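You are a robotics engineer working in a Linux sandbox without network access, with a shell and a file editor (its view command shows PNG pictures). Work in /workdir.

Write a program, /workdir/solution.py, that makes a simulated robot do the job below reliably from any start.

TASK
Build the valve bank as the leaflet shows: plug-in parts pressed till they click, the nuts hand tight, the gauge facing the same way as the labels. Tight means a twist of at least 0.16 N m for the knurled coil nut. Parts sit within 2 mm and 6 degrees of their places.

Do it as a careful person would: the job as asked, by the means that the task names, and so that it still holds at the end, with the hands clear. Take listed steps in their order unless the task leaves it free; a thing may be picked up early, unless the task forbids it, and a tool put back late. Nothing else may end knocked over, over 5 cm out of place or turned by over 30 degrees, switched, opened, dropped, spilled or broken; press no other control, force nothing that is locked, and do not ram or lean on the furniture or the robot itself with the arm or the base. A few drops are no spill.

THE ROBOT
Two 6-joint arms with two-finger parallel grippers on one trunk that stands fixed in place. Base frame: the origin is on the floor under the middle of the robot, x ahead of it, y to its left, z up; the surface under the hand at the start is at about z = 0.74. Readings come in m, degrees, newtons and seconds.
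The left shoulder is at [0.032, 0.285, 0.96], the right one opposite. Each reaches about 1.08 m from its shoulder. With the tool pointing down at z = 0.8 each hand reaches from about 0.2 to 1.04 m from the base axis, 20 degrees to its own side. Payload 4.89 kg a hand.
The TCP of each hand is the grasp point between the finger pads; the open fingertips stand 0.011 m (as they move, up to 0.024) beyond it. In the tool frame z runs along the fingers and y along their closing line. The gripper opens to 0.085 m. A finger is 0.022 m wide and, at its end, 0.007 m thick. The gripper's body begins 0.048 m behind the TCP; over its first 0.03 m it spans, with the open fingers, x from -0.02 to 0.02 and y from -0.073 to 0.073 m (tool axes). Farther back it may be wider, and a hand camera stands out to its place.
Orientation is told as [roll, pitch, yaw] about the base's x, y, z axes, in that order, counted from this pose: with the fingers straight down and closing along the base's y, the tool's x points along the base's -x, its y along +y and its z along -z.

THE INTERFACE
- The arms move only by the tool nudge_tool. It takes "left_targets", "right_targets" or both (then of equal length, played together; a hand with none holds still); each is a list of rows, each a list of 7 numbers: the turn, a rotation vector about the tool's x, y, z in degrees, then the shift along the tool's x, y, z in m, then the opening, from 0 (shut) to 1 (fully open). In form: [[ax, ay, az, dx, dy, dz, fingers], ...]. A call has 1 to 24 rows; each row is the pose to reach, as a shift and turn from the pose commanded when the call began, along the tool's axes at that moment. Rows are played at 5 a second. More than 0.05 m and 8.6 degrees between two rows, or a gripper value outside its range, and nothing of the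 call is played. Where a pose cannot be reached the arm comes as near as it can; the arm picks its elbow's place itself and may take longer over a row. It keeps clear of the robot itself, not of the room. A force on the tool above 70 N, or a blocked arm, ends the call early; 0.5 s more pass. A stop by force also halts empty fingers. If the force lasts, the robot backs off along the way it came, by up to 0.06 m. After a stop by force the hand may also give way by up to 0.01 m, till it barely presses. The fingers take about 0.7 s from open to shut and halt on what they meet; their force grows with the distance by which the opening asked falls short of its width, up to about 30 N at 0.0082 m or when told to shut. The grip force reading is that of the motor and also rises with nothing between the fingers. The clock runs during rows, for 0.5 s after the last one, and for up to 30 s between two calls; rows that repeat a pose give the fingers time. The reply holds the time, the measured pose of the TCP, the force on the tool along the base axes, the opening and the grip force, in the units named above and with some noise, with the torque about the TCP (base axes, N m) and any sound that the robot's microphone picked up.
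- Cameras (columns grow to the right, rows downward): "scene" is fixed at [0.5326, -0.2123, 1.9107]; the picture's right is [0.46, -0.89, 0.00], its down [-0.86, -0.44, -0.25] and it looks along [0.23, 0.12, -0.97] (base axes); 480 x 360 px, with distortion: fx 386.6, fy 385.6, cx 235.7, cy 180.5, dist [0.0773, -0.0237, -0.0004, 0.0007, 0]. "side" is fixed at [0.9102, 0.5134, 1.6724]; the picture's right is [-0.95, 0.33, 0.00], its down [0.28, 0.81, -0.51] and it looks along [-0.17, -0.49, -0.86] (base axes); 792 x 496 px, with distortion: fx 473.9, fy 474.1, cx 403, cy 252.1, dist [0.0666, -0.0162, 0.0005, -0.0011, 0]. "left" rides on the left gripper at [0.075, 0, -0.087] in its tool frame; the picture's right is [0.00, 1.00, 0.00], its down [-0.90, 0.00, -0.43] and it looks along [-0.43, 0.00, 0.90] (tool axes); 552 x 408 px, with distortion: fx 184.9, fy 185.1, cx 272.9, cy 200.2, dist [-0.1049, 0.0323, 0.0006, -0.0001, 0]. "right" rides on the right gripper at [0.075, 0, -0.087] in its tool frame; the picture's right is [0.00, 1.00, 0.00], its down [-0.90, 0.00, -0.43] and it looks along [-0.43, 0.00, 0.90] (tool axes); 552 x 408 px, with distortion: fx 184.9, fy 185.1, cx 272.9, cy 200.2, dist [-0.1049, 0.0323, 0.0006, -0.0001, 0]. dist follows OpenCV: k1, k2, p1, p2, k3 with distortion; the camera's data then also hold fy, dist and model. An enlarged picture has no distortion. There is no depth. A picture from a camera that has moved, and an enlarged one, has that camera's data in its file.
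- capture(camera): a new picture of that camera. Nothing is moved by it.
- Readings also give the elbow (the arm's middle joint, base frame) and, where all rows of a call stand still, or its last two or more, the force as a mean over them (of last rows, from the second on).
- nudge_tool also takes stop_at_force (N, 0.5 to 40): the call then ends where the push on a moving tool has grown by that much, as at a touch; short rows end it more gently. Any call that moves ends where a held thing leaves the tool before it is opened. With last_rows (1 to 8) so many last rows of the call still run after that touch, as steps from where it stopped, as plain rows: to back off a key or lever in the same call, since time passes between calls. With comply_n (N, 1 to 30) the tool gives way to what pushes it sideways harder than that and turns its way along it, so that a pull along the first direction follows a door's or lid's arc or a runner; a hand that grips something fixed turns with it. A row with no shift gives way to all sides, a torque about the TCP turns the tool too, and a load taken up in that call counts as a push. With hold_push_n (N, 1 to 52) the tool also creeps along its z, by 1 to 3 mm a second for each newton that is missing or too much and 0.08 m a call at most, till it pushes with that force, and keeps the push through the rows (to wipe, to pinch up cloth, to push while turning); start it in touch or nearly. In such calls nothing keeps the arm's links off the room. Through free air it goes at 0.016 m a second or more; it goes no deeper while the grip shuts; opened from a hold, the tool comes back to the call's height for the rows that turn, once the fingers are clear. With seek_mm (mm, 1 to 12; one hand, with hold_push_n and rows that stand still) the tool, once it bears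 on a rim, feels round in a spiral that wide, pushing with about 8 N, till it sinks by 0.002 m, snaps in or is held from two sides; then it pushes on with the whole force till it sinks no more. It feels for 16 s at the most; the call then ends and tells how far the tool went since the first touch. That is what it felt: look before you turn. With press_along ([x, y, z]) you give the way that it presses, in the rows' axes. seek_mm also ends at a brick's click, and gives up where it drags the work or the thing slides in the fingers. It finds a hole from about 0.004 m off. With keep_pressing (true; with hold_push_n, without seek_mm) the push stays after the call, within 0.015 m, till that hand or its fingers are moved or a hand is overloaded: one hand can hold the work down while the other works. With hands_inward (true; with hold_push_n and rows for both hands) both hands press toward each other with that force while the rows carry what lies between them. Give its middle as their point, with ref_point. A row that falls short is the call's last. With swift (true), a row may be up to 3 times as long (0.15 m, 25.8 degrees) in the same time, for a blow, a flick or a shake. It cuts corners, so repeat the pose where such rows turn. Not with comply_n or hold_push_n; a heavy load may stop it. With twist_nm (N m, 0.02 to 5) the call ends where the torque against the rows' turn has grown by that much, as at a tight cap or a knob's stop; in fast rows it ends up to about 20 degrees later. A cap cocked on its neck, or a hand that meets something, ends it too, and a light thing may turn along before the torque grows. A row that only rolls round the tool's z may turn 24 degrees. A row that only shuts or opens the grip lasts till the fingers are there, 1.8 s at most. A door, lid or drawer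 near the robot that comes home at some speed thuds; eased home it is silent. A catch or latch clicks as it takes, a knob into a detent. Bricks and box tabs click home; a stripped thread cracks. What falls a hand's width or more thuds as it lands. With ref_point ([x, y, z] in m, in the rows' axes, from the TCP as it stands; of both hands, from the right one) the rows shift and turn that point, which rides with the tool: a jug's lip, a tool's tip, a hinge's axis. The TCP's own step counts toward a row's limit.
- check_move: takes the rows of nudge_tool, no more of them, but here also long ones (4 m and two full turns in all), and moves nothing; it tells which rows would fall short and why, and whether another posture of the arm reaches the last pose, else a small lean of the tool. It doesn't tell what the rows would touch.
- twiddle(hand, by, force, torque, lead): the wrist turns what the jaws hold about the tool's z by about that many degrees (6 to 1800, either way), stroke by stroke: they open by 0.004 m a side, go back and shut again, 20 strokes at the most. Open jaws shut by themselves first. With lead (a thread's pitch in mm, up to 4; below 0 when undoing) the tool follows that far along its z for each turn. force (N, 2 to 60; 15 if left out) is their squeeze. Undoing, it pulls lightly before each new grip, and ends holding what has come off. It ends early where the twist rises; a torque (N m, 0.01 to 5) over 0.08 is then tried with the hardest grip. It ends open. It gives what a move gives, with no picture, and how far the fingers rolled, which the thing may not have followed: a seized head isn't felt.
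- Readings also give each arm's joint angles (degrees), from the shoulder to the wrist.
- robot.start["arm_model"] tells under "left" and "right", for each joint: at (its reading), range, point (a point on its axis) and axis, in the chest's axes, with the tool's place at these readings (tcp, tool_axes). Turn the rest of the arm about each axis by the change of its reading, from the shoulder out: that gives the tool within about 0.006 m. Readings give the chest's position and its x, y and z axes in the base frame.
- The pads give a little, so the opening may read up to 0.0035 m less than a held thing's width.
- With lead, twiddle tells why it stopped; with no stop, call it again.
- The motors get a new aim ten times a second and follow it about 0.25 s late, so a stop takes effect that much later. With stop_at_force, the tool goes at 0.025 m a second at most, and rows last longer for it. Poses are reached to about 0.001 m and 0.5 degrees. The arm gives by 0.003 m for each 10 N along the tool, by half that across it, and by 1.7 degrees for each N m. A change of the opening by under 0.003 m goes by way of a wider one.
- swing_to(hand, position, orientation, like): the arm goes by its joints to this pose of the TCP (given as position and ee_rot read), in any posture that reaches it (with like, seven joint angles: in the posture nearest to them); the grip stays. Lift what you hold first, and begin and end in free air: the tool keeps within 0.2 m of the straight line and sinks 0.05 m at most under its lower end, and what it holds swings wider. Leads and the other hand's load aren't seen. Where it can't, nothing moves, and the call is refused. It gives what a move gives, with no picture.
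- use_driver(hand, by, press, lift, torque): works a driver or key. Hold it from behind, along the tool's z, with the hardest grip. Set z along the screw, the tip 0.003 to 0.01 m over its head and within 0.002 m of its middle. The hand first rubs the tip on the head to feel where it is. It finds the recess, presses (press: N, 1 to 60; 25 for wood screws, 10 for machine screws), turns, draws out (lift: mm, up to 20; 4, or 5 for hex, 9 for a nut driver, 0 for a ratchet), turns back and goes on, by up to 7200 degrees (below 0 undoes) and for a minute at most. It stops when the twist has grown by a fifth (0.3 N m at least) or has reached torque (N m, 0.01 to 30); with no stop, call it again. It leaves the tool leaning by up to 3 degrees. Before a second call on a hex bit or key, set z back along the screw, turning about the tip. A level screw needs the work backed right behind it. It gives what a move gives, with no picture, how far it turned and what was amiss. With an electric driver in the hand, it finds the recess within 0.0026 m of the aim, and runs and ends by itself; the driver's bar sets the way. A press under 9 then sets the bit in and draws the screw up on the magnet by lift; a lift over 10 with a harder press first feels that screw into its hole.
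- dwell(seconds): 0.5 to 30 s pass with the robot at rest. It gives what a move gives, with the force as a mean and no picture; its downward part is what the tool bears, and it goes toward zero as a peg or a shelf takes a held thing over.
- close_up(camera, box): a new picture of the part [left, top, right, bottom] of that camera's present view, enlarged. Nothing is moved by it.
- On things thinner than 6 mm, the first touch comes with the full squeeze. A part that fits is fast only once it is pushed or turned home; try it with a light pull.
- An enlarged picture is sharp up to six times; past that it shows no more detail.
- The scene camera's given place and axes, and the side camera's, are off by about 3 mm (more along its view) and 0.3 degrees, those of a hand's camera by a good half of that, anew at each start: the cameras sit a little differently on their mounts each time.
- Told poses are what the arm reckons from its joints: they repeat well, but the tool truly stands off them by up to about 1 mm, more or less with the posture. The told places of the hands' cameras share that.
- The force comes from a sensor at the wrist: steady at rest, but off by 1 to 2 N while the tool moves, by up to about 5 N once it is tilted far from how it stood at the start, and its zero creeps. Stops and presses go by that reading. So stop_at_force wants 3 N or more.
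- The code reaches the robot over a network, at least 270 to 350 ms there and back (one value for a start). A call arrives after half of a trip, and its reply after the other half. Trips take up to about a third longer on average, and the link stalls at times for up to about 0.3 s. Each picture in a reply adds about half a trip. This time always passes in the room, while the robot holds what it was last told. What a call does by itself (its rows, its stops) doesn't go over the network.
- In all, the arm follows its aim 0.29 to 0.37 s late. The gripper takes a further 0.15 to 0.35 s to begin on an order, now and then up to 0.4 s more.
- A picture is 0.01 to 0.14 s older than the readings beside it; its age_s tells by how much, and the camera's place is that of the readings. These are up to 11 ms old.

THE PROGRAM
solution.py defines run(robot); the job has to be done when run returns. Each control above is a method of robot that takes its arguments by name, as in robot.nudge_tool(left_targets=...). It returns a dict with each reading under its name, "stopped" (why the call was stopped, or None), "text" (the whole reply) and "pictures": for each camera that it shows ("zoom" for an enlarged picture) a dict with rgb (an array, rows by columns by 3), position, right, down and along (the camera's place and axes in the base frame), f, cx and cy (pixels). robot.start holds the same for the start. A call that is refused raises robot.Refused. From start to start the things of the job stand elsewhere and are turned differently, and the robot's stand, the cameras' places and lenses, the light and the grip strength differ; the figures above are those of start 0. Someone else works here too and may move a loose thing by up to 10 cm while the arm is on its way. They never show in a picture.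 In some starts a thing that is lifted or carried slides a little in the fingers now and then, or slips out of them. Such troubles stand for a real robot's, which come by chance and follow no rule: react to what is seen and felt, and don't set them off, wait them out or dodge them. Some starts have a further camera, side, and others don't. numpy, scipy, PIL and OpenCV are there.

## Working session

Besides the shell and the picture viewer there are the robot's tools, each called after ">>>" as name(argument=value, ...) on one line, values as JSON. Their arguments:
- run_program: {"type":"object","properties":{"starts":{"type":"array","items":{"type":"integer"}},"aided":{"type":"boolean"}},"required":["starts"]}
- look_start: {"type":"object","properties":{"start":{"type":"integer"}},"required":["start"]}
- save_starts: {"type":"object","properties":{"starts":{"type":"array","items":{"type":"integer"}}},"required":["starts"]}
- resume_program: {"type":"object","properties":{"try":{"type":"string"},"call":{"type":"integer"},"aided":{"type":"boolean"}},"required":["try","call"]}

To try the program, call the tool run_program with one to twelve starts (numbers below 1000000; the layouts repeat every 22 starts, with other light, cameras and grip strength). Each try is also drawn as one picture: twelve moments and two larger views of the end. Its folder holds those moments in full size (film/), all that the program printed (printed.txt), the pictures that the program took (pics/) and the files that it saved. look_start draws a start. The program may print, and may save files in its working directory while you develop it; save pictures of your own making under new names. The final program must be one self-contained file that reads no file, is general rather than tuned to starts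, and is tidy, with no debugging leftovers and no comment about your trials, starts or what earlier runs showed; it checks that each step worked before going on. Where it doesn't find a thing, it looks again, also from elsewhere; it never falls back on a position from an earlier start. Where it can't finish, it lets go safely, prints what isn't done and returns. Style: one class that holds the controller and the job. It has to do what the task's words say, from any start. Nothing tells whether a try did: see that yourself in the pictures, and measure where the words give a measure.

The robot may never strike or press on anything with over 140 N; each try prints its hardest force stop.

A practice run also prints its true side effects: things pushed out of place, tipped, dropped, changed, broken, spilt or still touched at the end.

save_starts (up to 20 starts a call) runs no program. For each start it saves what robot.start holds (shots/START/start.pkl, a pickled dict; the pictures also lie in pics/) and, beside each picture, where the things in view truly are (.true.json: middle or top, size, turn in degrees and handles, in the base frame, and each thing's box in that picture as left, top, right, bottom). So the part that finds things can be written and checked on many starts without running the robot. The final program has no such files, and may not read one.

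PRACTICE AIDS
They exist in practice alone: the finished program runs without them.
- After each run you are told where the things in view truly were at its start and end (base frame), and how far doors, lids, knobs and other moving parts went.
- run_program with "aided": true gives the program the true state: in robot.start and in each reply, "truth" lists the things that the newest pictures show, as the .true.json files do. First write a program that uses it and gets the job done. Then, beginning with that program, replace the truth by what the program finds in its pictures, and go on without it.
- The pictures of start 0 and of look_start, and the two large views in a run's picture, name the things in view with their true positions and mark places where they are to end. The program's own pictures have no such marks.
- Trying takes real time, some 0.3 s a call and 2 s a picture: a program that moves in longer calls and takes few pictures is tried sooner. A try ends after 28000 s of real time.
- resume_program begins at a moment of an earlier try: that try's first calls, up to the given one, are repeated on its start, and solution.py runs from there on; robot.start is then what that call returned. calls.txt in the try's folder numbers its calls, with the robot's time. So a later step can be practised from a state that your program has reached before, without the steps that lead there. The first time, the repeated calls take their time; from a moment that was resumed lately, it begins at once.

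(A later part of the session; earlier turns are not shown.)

```bash
cd /workdir && ls && wc -l src/* hooks.py && cat src/a_geom.py src/b_shapes.py
```

```text
a1.py
a2.py
a3.py
a4.py
a5.py
b2.py
b3.py
b6.py
b8.py
base.py
body.py
bundle.py
cams.pkl
dev.py
dev_old.py
e1.py
e2.py
e3.py
e4.py
e5.py
e6.py
exp.py
fix.pkl
grid.py
hooks.py
lg.sh
lib.py
mk.sh
mont.py
old
om.py
parts.pkl
pics
pr.sh
rp.py
runs
shots
solution.py
src
start0
t1.py
t2.py
t3.py
t4.py
t5.py
t6.py
t7.py
util.py
v.png
v2.png
v3.png
  197 src/a_geom.py
   47 src/b_shapes.py
   73 src/c_arm.py
   73 src/c_kinds.py
  102 src/d_view.py
  225 src/e_find.py
  264 src/f_plan.py
  577 src/g_job.py
   80 hooks.py
 1638 total
"""Builds the valve bank of the leaflet: gaskets, valves, blanking block, coils, nuts, silencers, coupling, gauge.

Lengths are in metres and angles in degrees, except that shapes are drawn in millimetres. A pose is a 4 x 4 matrix.
"""
import re
from collections import Counter
from contextlib import suppress
from functools import lru_cache
from itertools import product
from types import SimpleNamespace as Record

import cv2
import numpy as np
from scipy.spatial import ConvexHull
from scipy.spatial.transform import Rotation

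MM = 1e-3
X, Y, Z = np.eye(3)


# ---------------------------------------------------------------- poses

def shift(x=0.0, y=0.0, z=0.0):
    pose = np.eye(4)
    pose[:3, 3] = x, y, z
    return pose


def turn(axis, degrees=1):
    pose = np.eye(4)
    pose[:3, :3] = Rotation.from_rotvec(np.asarray(axis, float) * degrees, degrees=True).as_matrix()
    return pose


def frame(y, z, origin=(0, 0, 0)):
    """The pose with this z axis whose y axis is as near to y as it can be."""
    pose = shift(*origin)
    x = unit(np.cross(y, z))
    pose[:3, :3] = np.stack([x, np.cross(unit(z), x), unit(z)], 1)
    return pose


def inverse(pose):
    back = np.eye(4)
    back[:3, :3] = pose[:3, :3].T
    back[:3, 3] = -pose[:3, :3].T @ pose[:3, 3]
    return back


def carry(pose, points):
    return points @ pose[:3, :3].T + pose[:3, 3]


def moved(pose, offset):
    return shift(*offset) @ pose


def turned(pose, rotation, about=None):
    """The pose turned by a rotation vector in base axes about a point, by default its own origin."""
    about = pose[:3, 3] if about is None else about
    return shift(*about) @ turn(rotation) @ shift(*-about) @ pose


def rotation_between(a, b):
    """The rotation vector in base axes that turns pose a like pose b."""
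    return Rotation.from_matrix(b[:3, :3] @ a[:3, :3].T).as_rotvec(degrees=True)


def blend(a, b, share):
    return moved(turned(a, rotation_between(a, b) * share), (b - a)[:3, 3] * share)


def heading(vector):
    return np.degrees(np.arctan2(vector[..., 1], vector[..., 0]))


def toward(degrees):
    return np.array([np.cos(np.radians(degrees)), np.sin(np.radians(degrees)), 0])


def wrap(degrees, period=360):
    return (degrees + period / 2) % period - period / 2


def length(vector):
    return np.linalg.norm(vector, axis=-1)


def unit(vector):
    return np.asarray(vector) / (length(vector)[..., None] + 1e-12)


def angle_of(cosine):
    return np.degrees(np.arccos(np.clip(cosine, -1, 1)))


# ---------------------------------------------------------------- shapes

def circle(radius, z, x=0, y=0, sides=32):
    angle = np.linspace(0, 2 * np.pi, sides, endpoint=False)
    return np.stack([x + radius * np.cos(angle), y + radius * np.sin(angle), np.full(sides, z)], 1)


def rectangle(half_x, half_y, z, x=0, y=0, radius=0):
    angles = np.radians([0, 30, 60, 90] if radius else [0])
    return np.array([(x + sx * (half_x - radius) + radius * np.cos(angle + k * np.pi / 2),
                      y + sy * (half_y - radius) + radius * np.sin(angle + k * np.pi / 2), z)
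                     for k, (sx, sy) in enumerate([(1, 1), (-1, 1), (-1, -1), (1, -1)]) for angle in angles])


def lathe(*profile, x=0, y=0, sides=32):
    return np.vstack([circle(radius, z, x, y, sides) for radius, z in profile])


def slab(half_x, half_y, low, high, radius=0, bevel=0):
    levels = [(bevel, low), (0, low + bevel), (0, high - bevel), (bevel, high)]
    return np.vstack([rectangle(half_x - cut, half_y - cut, z, radius=max(radius - cut, 0)) for cut, z in levels])


def box(xs, ys, zs):
    return np.array(list(product(xs, ys, zs)), float)


def along_x(corners, z):
    """Lays a solid that was drawn along z along x, at the height z."""
    return corners[:, [2, 0, 1]] + [0, 0, z]


def edge_samples(corners, hull):
    """Ends, face normals and sharpness of each edge of a convex solid."""
    normals = hull.equations[:, :3]
    return [(*corners[np.intersect1d(hull.simplices[face], hull.simplices[other])], normals[face], normals[other],
             normals[face] @ normals[other] < 0.3)
            for face, others in enumerate(hull.neighbors) for other in others[others > face]
            if normals[face] @ normals[other] < 0.9999]


def skin_samples(corners, hull, spacing):
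    """Evenly spread points on a convex solid, each followed by the normal there."""
    samples = []
    for face, plane in zip(corners[hull.simplices], hull.equations):
        steps = int(length(face - np.roll(face, 1, 0)).max() / spacing * 1.5) + 1
        shares = np.array([(a, b, steps - a - b) for a in range(steps + 1) for b in range(steps + 1 - a)]) / steps
        samples.append(np.hstack([shares @ face, np.tile(plane[:3], (len(shares), 1))]))
    samples = np.vstack(samples)
    return samples[np.unique(np.round(samples[:, :3] / spacing), axis=0, return_index=True)[1]]


def shape(*solids, marks=(), spacing=1.0):
    """A rigid thing made of (colour, corners) convex solids and flat outlines, with samples of its edges and skin."""
    made = Record(colours=[colour for colour, _ in solids], corners=[], planes=[])
    edges, skin = [], []
    for number, (_, corners) in enumerate(solids):
        hull = ConvexHull(corners)
        made.corners.append(corners[hull.vertices] * MM)
        made.planes.append(np.unique(hull.equations.round(5), axis=0) * [1, 1, 1, MM])
        edges += edge_samples(corners, hull)
        skin.append(np.pad(skin_samples(corners, hull, 2.5 * spacing), ((0, 0), (0, 1)), constant_values=number))
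    for outline in marks:
        normal = unit(np.cross(outline[1] - outline[0], outline[2] - outline[1]))
        edges += [(a, b, normal, normal, True) for a, b in zip(outline, np.roll(outline, -1, 0))]
    samples = []
    for a, b, first, second, sharp in edges:
        count = int(np.ceil(length(b - a) / spacing))
        samples += [(*(a + (b - a) * (k + 0.5) / count) * MM, *unit(b - a), *first, *second, sharp,
                     length(b - a) / count / spacing) for k in range(count)]
    samples, skin = np.array(samples), np.vstack(skin)
    made.points, made.tangents, made.first, made.second = np.split(samples[:, :12], 4, axis=1)
    made.sharp, made.weights = samples[:, 12] > 0, samples[:, 13]
    skin = skin[depth_in(made, skin[:, :3] * MM + skin[:, 3:6] * 0.2 * MM) < 0]
    made.skin, made.normals, made.solid = skin[:, :3] * MM, skin[:, 3:6], skin[:, 6].astype(int)
    made.hull = np.vstack(made.corners)
    made.middle = (made.hull.min(0) + made.hull.max(0)) / 2
    made.radius = length(made.hull - made.middle).max()
    return made


def depth_in(form, points):
    """How deep the points lie inside the shape; below zero outside."""
    return -np.min([(points @ planes[:, :3].T + planes[:, 3]).max(-1) for planes in form.planes], 0)


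def hides(form, points, eye, margin):
    """Which points lie behind the shape, grown by the margin, as seen from the eye, all in the shape's frame."""
    hidden = np.zeros(len(points), bool)
    for planes in form.planes:
        if (planes[:, :3] @ eye + planes[:, 3]).max() < 0.01:
            continue
        depth = points @ planes[:, :3].T + planes[:, 3] - margin
        rate = (eye - points) @ planes[:, :3].T
        crossing = -depth / np.where(np.abs(rate) < 1e-12, 1e-12, rate)
        enters = np.where(rate < 0, crossing, 0).max(1)
        leaves = np.where(rate >= 0, crossing, 1).min(1)
        hidden |= np.maximum(enters, 0) < np.minimum(leaves, 1)
    return hidden


# ---------------------------------------------------------------- the things of the job

STEM = ("brass", lathe((2.9, 0), (3.9, 1.2), (3.9, 11)))
STATIONS = {"red": 87, "blue": 29, "green": -29, "dark": -87}
PORTS = [(22, -148), (-22, -148), (-24, 146), (18, 146)]


def manifold_shape():
    pins = [(x, y) for x in (-14, 14) for y in STATIONS.values()]
    labels = [(colour, box((-43.5, -36.5), (y - 17, y + 17), (0, 0.1))) for colour, y in STATIONS.items()]
    plates = [(colour, box((-45.1, -45), (y - 20, y + 20), (-19.5, -6.7))) for colour, y in STATIONS.items()]
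    return shape(("metal", slab(45, 180, -26, 0, 4, 0.9)), *labels, *plates,
                 *[("brass", lathe((3.9, 0), (3.9, 9.5), (2.6, 11), x=x, y=y, sides=24)) for x, y in pins],
                 marks=[circle(1.85, 11, x, y, 16) for x, y in pins], spacing=1.5)


def valve_shape(colour):
    fittings = [("brass", along_x(lathe((6.3, side * a), (6.3, side * b), sides=6)[:, [1, 0, 2]], 15))
                for side in (-1, 1) for a, b in ((26, 29), (32.5, 36))]
    return shape((colour, slab(26, 15, 0, 26, 2, 0.6)), ("metal", lathe((5, 26), (5, 55))),
                 ("metal", lathe((4, 55), (4, 65.5), (2.8, 67))), *fittings)


TABLE = 0.74
MANIFOLD = manifold_shape()
RACK = shape(("wood", slab(35, 110, 0, 8)), *[("wood", box((-27, 27), (y - 8, y + 8), (8, 17))) for y in (-84, -28, 28, 84)],
             spacing=2)
HOLDER = shape(("wood", slab(65, 90, 0, 18, 3)), spacing=2)
LEAFLET = shape(("white", np.array([(x, y, z) for y in (-210, 210) for x, z in ((0, 0), (160, 0), (160, 268))])), spacing=4)
SHAPES = {
    "gasket": shape(("orange", slab(27, 16, 0, 3, 4)),
                    marks=[circle(4.63, z, x, sides=24)[::way] for x in (-14, 14) for z, way in ((3, 1), (0, -1))]),
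    **{colour + " valve": valve_shape(colour) for colour in ("red", "blue", "green")},
    "blanking block": shape(("dark", slab(26, 15, 0, 16, 2, 0.6)), marks=[circle(3, 16, x, sides=16) for x in (-14, 14)]),
    "coil": shape(("dark", lathe((15, 0), (16, 1), (16, 8))), ("metal", lathe((16.1, 8), (16.1, 22))),
                  ("dark", lathe((16, 22), (16, 29), (15, 30)))),
    "nut": shape(("yellow", lathe((12.3, 0), (12.8, 0.5), (12.8, 11.5), (12.3, 12))), marks=[circle(5.3, 12)]),
    "silencer": shape(STEM, ("brass", lathe((9.1, 11), (9.1, 18), sides=6)),
                      ("orange", lathe((7.45, 18), (7.45, 30.2), (5.1, 42), (4.1, 43)))),
    "coupling": shape(STEM, ("brass", lathe((9.3, 11), (9.3, 19.7), sides=6)), ("metal", lathe((7.15, 19.7), (7.15, 32))),
                      ("red", lathe((7, 32), (7, 35.7))), marks=[circle(3.1, 35.7)]),
    "gauge": shape(STEM, ("brass", lathe((7, 11), (7, 22), sides=6)),
                   ("dark", along_x(lathe((19.1, -8.1), (20.9, -6.6), (20.9, 13), (20.3, 13.7)), 42)),
                   ("white", along_x(lathe((18.6, -8.3), (18.6, -8.1)), 42))),
}
```

```bash
cd /workdir && cat src/c_arm.py src/c_kinds.py src/d_view.py
```

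```text
# ---------------------------------------------------------------- the arms and grippers

SIDES = {"left": 1, "right": -1}
OTHER = {"left": "right", "right": "left"}
DOWN = np.diag([-1.0, 1, -1, 1])
CAMERA = shift(0.0751, 0, -0.0874) @ turn(Y, -25.52) @ turn(Z, 90)
FULL_GAP = 0.0853
SHOULDER = np.array([0.06, 0.42, 0.96])
UPPER_ARM, FOREARM, WRIST_ASIDE, WRIST_AHEAD, WRIST_TO_TCP = 0.425, 0.392, 0.134, 0.1, 0.242


def tip_reach(gap):
    """How far the fingertips stand beyond the TCP at this opening."""
    return np.sqrt(0.0575 ** 2 - (0.037 - (FULL_GAP - gap) / 2) ** 2) - 0.0332


def pad_solids(gap):
    inner, tip = gap / 2 / MM, tip_reach(gap) / MM
    outline = [(11, tip - 37.4)] + [(5.9 + 5.1 * np.cos(a), tip - 5.1 + 5.1 * np.sin(a)) for a in np.linspace(0, np.pi / 2, 5)]
    return [("dark", np.array([(way * x, side * y, z) for y in (inner, inner + 6.55) for way in (-1, 1) for x, z in outline]))
            for side in (-1, 1)]


@lru_cache(maxsize=None)
def gripper(gap_mm):
    """The gripper with its camera, in the tool frame."""
    inner, tip = gap_mm / 2, tip_reach(gap_mm * MM) / MM
    elbow_y, elbow_z = np.interp(gap_mm, (0, 34, 85), (55, 61, 66)), np.interp(gap_mm, (0, 34, 85), (-66, -74, -90))
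    finger = [(11, [(inner, tip), (inner + 7, tip), (inner, tip - 38), (inner + 7, tip - 38)]),
              (8, [(inner + 7, tip - 5), (inner + 12.5, tip - 8), (inner + 7, tip - 40), (inner + 13.5, tip - 40)]),
              (13.5, [(inner + 7, tip - 38), (inner + 28, tip - 46), (inner + 32, tip - 52), (inner + 7, tip - 54),
                      (elbow_y + 7, elbow_z + 3), (elbow_y + 5, elbow_z - 7), (30, -90)]),
              (19.5, [(inner + 1, tip - 41), (inner + 12, tip - 39), (inner + 14, tip - 47), (7, -80), (19, -86)])]
    solids = [np.array([(x, side * y, z) for x in (-half, half) for y, z in outline])
              for half, outline in finger for side in (-1, 1)]
    solids += [np.vstack([box((-16, 16), (-21, 21), (-48,)), box((-20, 20), (-42, 42), (-78, -98))]),
               lathe((38, -96), (40, -200), sides=12), box((-58, -30), (-19, 19), (-82, -126)),
               np.array([(x, y, z) for y in (-22, 22) for x, z in ((65, -92), (87, -82), (100, -108), (77, -120))]),
               box((36, 70), (-8, 8), (-102, -129))]
    return shape(*[("dark", corners) for corners in solids], spacing=2.8)


def posture(hand, poses):
    """How the arm stands for each of the tool poses, with its elbow up."""
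    side = SIDES[hand]
    shoulder = SHOULDER * [1, side, 1]
    axis = poses[..., :3, 2]
    wrist = poses[..., :3, 3] - WRIST_TO_TCP * axis
    away = wrist - shoulder
    swing = np.radians(heading(away)) + side * np.arcsin(np.minimum(WRIST_ASIDE / length(away[..., :2]), 1))
    ahead = np.stack([np.cos(swing), np.sin(swing), np.zeros_like(swing)], -1)
    aside = np.cross(Z, ahead)
    outward = unit(np.cross(axis, aside))
    reach = wrist - WRIST_AHEAD * outward - shoulder
    span = np.hypot((reach * ahead).sum(-1), reach[..., 2])
    bend = angle_of((span ** 2 - UPPER_ARM ** 2 - FOREARM ** 2) / (2 * UPPER_ARM * FOREARM))
    rise = np.arctan2(reach[..., 2], (reach * ahead).sum(-1)) + np.radians(bend) * FOREARM / (UPPER_ARM + FOREARM)
    elbow = shoulder + UPPER_ARM * (np.cos(rise)[..., None] * ahead + np.sin(rise)[..., None] * Z)
    roll = np.degrees(np.arctan2((poses[..., :3, 1] * outward).sum(-1), -(poses[..., :3, 0] * outward).sum(-1)))
    return Record(bend=bend, roll=roll, lean=90 - angle_of((axis * aside).sum(-1)), wrist=wrist, outward=outward,
                  knuckle=shoulder + reach, outer=side * aside, elbow=elbow, ahead=ahead)


def reachable(hand, poses, least_bend=14):
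    arm = posture(hand, poses)
    return (arm.bend > least_bend) & (arm.bend < 150) & (np.abs(arm.roll) < 170) & (np.abs(arm.lean) < 62)


def with_roll(hand, pose, roll):
    """The pose rolled about the tool's axis till the arm's last joint stands at this angle."""
    return pose @ turn(Z, roll - posture(hand, pose).roll)




# ---------------------------------------------------------------- how the parts lie and how they are held

def grips(closings, width, point, reach, leans, cost=0, aside=0, approach=-Z):
    """Ways to hold a part, as tool poses in its frame.

    The fingers close along one of the closings on the point and reach so far beyond it. They come along the approach,
    leaning about the closing line; a leaning finger's lower corner is moved aside, toward the point.
    """
    made = []
    for closing, lean in product([way * closing for closing in closings for way in (1, -1)],
                                 sorted({way * lean for lean in leans for way in (1, -1)})):
        centre = frame(closing, approach, point * MM) @ turn(Y, lean)
        offset = shift(aside * MM * np.clip(lean / 20, -1, 1), 0, reach * MM - tip_reach(width * MM))
        made.append(Record(pose=centre @ offset, centre=centre, width=width * MM, cost=cost))
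    return made


def squared(pose, grip):
    """A part's pose in the tool frame once the closing fingers have centred it and set it square between them."""
    centre = inverse(grip.pose) @ grip.centre
    error = inverse(centre) @ pose @ grip.centre
    kept = shift(error[0, 3], 0, error[2, 3]) @ turn(Y, rotation_between(np.eye(4), error)[1])
    return centre @ kept @ inverse(grip.centre)


def stem_grips(width, height):
    return (grips(ROUND, width, height * Z, 7, LEANS[:3]) + grips(ROUND, width, height * Z, 5, LEANS[3:5])
            + grips(ROUND, width, (height + 1) * Z, 4, LEANS[5:], 0.3)
            + grips(ROUND, width, (height + 2) * Z, 4.5, (36, 45, 135), 0.4, -6.5))


def gauge_grips():
    centre, diameters = 2.8 * X + 42 * Z, [turn(X, slope)[:3, 1] for slope in (0, 15, -15, 25, -25, 35, -35)]
    return (grips(diameters, 41.8, centre, 5, (0, 12, 24, 36, 45, 54), approach=X)
            + grips(diameters, 41.8, centre, 5, (0, 24, 36, 45, 54), approach=-X)
            + grips([X], 21.8, centre, 8, LEANS + (65, 90))
            + grips([Z], 62.9, 31.4 * Z, 6, (0, 12, 24, 36, 45), 0.5, approach=X))


ROUND = [toward(angle) for angle in range(0, 180, 15)]
LEANS = (0, 6, 12, 20, 28, 36, 45, 54)
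STANDS, LIES = (-Z, 1), (Y, 360)
VALVE = Record(rests=[(-Z, 180), LIES], symmetry=180, entry=8 * MM, clicks=True, top=(26, 14),
               grips=grips([Y], 30, 19 * Z, 7, LEANS) + grips([Y], 30, 22 * Z, 6, LEANS[:3], 0.15)
               + grips(ROUND, 10, 45 * Z, 6, LEANS, 1))
KINDS = {
    "gasket": Record(paints=["orange"], rests=[(-Z, 180)], symmetry=180, entry=11 * MM, clicks=False, top=(3, 0),
                     grips=grips([Y], 32, 1.5 * Z, 2.5, [0]) + grips([Y], 32, 1.5 * Z, 1, LEANS[:4], 0.3, 6)),
    **{colour + " valve": Record(paints=[colour], **vars(VALVE)) for colour in ("red", "blue", "green")},
    "blanking block": Record(paints=["dark"], rests=[(-Z, 180), LIES, (X, 360)], symmetry=180, entry=8 * MM, clicks=True,
                             top=(16, 0), grips=[grip for closing, width in ((Y, 30), (X, 52))
                                    for grip in grips([closing], width, 9 * Z, 5, LEANS + (135,), aside=6)]),
    "coil": Record(paints=["dark"], rests=[STANDS, LIES], symmetry=15, entry=41 * MM, clicks=False, top=(30, 14),
                   grips=grips(ROUND, 32, 18 * Z, 7, LEANS)),
    "nut": Record(paints=["yellow"], rests=[STANDS, LIES], symmetry=15, entry=11 * MM, clicks=False,
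                  grips=grips(ROUND, 25.6, 7.5 * Z, 4.5, LEANS, aside=6.5)),
    "silencer": Record(paints=["orange"], rests=[STANDS, LIES], symmetry=60, entry=11 * MM, clicks=True,
                       top=(43, 0), grips=stem_grips(14.9, 27)),
    "coupling": Record(paints=["red"], rests=[STANDS, LIES, (Z, 1)], symmetry=60, entry=11 * MM, clicks=True,
                       top=(35.7, 0), grips=stem_grips(14.3, 28.5)),
    "gauge": Record(paints=["white", "dark"], symmetry=360, entry=11 * MM, clicks=True,
                    rests=[(X, 360), (-X, 360), ((0, 0.91, -0.42), 360), ((0, -0.91, -0.42), 360)],
                    top=(62.9, 0), grips=gauge_grips()),
}
STEPS = [(kind, shift(x * MM, y * MM, z * MM) @ turn(Z, yaw)) for kinds, places, z, yaw in [
    (["gasket"] * 4, [(0, y) for y in STATIONS.values()], 0, 0),
    (["red valve", "blue valve", "green valve", "blanking block"], [(0, y) for y in STATIONS.values()], 3, 0),
    (["coil"] * 3, [(0, y) for y in STATIONS.values()], 29, 0),
    (["nut"] * 3, [(0, y) for y in STATIONS.values()], 59, 0),
    (["silencer", "silencer", "coupling"], PORTS[:3], -11, 30),
    (["gauge"], PORTS[3:], -11, 0)] for kind, (x, y) in zip(kinds, places)]
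# ---------------------------------------------------------------- pictures

def camera_pose(picture):
    return frame(picture["down"], picture["along"], picture["position"])


def make_view(picture, pose):
    """An enlarged picture, which has no distortion, taken from the pose."""
    rgb = np.asarray(picture["rgb"])
    tone = cv2.GaussianBlur(np.log(rgb.astype(np.float32) + 40), (0, 0), 0.8)
    brightness = tone.mean(2, keepdims=True)
    return Record(pose=pose, eye=pose[:3, 3], rgb=rgb, size=np.array(rgb.shape[1::-1]), blockers=[],
                  focal=np.array([picture["f"], picture.get("fy", picture["f"])]),
                  centre=np.array([picture["cx"], picture["cy"]]), tone=0.8 * brightness + 2.2 * (tone - brightness))


def project(view, points):
    local = (points - view.pose[:3, 3]) @ view.pose[:3, :3]
    return local[..., :2] / np.maximum(local[..., 2:], MM) * view.focal + view.centre


def in_picture(view, pixels, border=0):
    return ((pixels >= border) & (pixels < view.size - 1 - border)).all(-1)


def unblocked(view, points, margin=1.2 * MM):
    clear = np.ones(len(points), bool)
    for form, pose in view.blockers:
        back = inverse(pose)
        clear &= ~hides(form, carry(back, points), carry(back, view.eye), margin)
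    return clear


def model_edges(view, form, pose):
    """The shape's outlines and sharp edges as they would show: points, pixels, normals in the picture, weights."""
    eye = carry(inverse(pose), view.eye)
    sight = eye - form.points
    first, second = (form.first * sight).sum(1) > 0, (form.second * sight).sum(1) > 0
    index = np.flatnonzero((first != second) | (first & form.sharp))
    index = index[in_picture(view, project(view, carry(pose, form.points[index])), 4)]
    index = index[~hides(form, form.points[index], eye, -0.15 * MM)]
    index = index[unblocked(view, carry(pose, form.points[index]))]
    points = carry(pose, form.points[index])
    pixels = project(view, points)
    along = project(view, points + form.tangents[index] @ pose[:3, :3].T * 1e-4) - pixels
    across_sight = length(np.cross(form.tangents[index], unit(sight[index])))
    return points, pixels, unit(along[:, ::-1] * [1, -1]), form.weights[index] * across_sight


def picture_edges(view, pixels, normals, reach):
    """How far along each normal the picture's nearest clear edge lies, and how much it counts (0 to 1)."""
    steps = np.arange(-int(reach) - 3, int(reach) + 4)
    line = pixels[:, None] + steps[:, None] * normals[:, None]
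    side = normals[:, None, ::-1] * [1, -1]
    profile = sum(cv2.remap(view.tone, (line + k * side).astype(np.float32), None, cv2.INTER_LINEAR,
                            borderMode=cv2.BORDER_REPLICATE) for k in (-1.5, 0, 1.5)) / 3
    slope = length(profile[:, 2:] - profile[:, :-2]) / 2
    a, b, c = slope[:, :-2], slope[:, 1:-1], slope[:, 2:]
    merit = np.where((b >= a) & (b > c), b * np.exp(-0.5 * (steps[2:-2] / reach) ** 2), 0)
    best = merit.argmax(1)
    a, b, c, merit = (values[np.arange(len(best)), best] for values in (a, b, c, merit))
    offset = steps[2:-2][best] + np.clip(0.5 * (a - c) / np.minimum(a - 2 * b + c, -1e-6), -0.5, 0.5)
    return offset, np.clip((np.where(merit > 0, b, 0) - 0.02) / 0.05, 0, 1)


def best_of(fits):
    """Of (pose, merit) pairs, the one with the highest merit."""
    return max(fits, key=lambda found: found[1])


def fit(views, form, pose, spread, axes=np.eye(4), reaches=(10, 6, 4, 3, 2, 2)):
    """Moves the pose till the shape's edges lie on those of the pictures.

    spread is how far it may be off along and about the given axes (mm and degrees). Returns the pose and the share
    of its edges that were found.
    """
    freedom = np.kron(np.eye(2), axes[:3, :3].T) * np.array(spread, float)[:, None]
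    total, share = np.zeros(6), 0.0
    for reach in reaches:
        pivot = carry(pose, form.middle)
        rates, offsets, strengths, weights = [], [], [], []
        for view in views:
            points, pixels, normals, weight = model_edges(view, form, pose)
            if len(points):
                motion = freedom[:, None, :3] * MM + np.cross(np.radians(freedom[:, None, 3:]), points - pivot)
                rates.append(((project(view, points + motion * 1e-3) - pixels) * normals).sum(-1).T * 1e3)
                offset, strength = picture_edges(view, pixels, normals, reach)
                offsets.append(offset), strengths.append(strength), weights.append(weight)
        if not rates:
            return pose, 0.0
        rates, offsets, strengths, weights = map(np.concatenate, (rates, offsets, strengths, weights))
        step = np.zeros(6)
        for _ in range(6):
            trust = weights * strengths / (1 + ((offsets - rates @ step) / (reach / 3)) ** 2) / (2 * reach)
            step = np.linalg.solve(rates.T @ (rates * trust[:, None]) + np.eye(6), rates.T @ (trust * offsets) - total)
        total += step
        change = step @ freedom
        pose = moved(turned(pose, change[3:], pivot), change[:3] * MM)
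        share = (weights * np.sqrt(strengths) * (np.abs(offsets - rates @ step) < 1.5)).sum() / weights.sum()
    return pose, share
```

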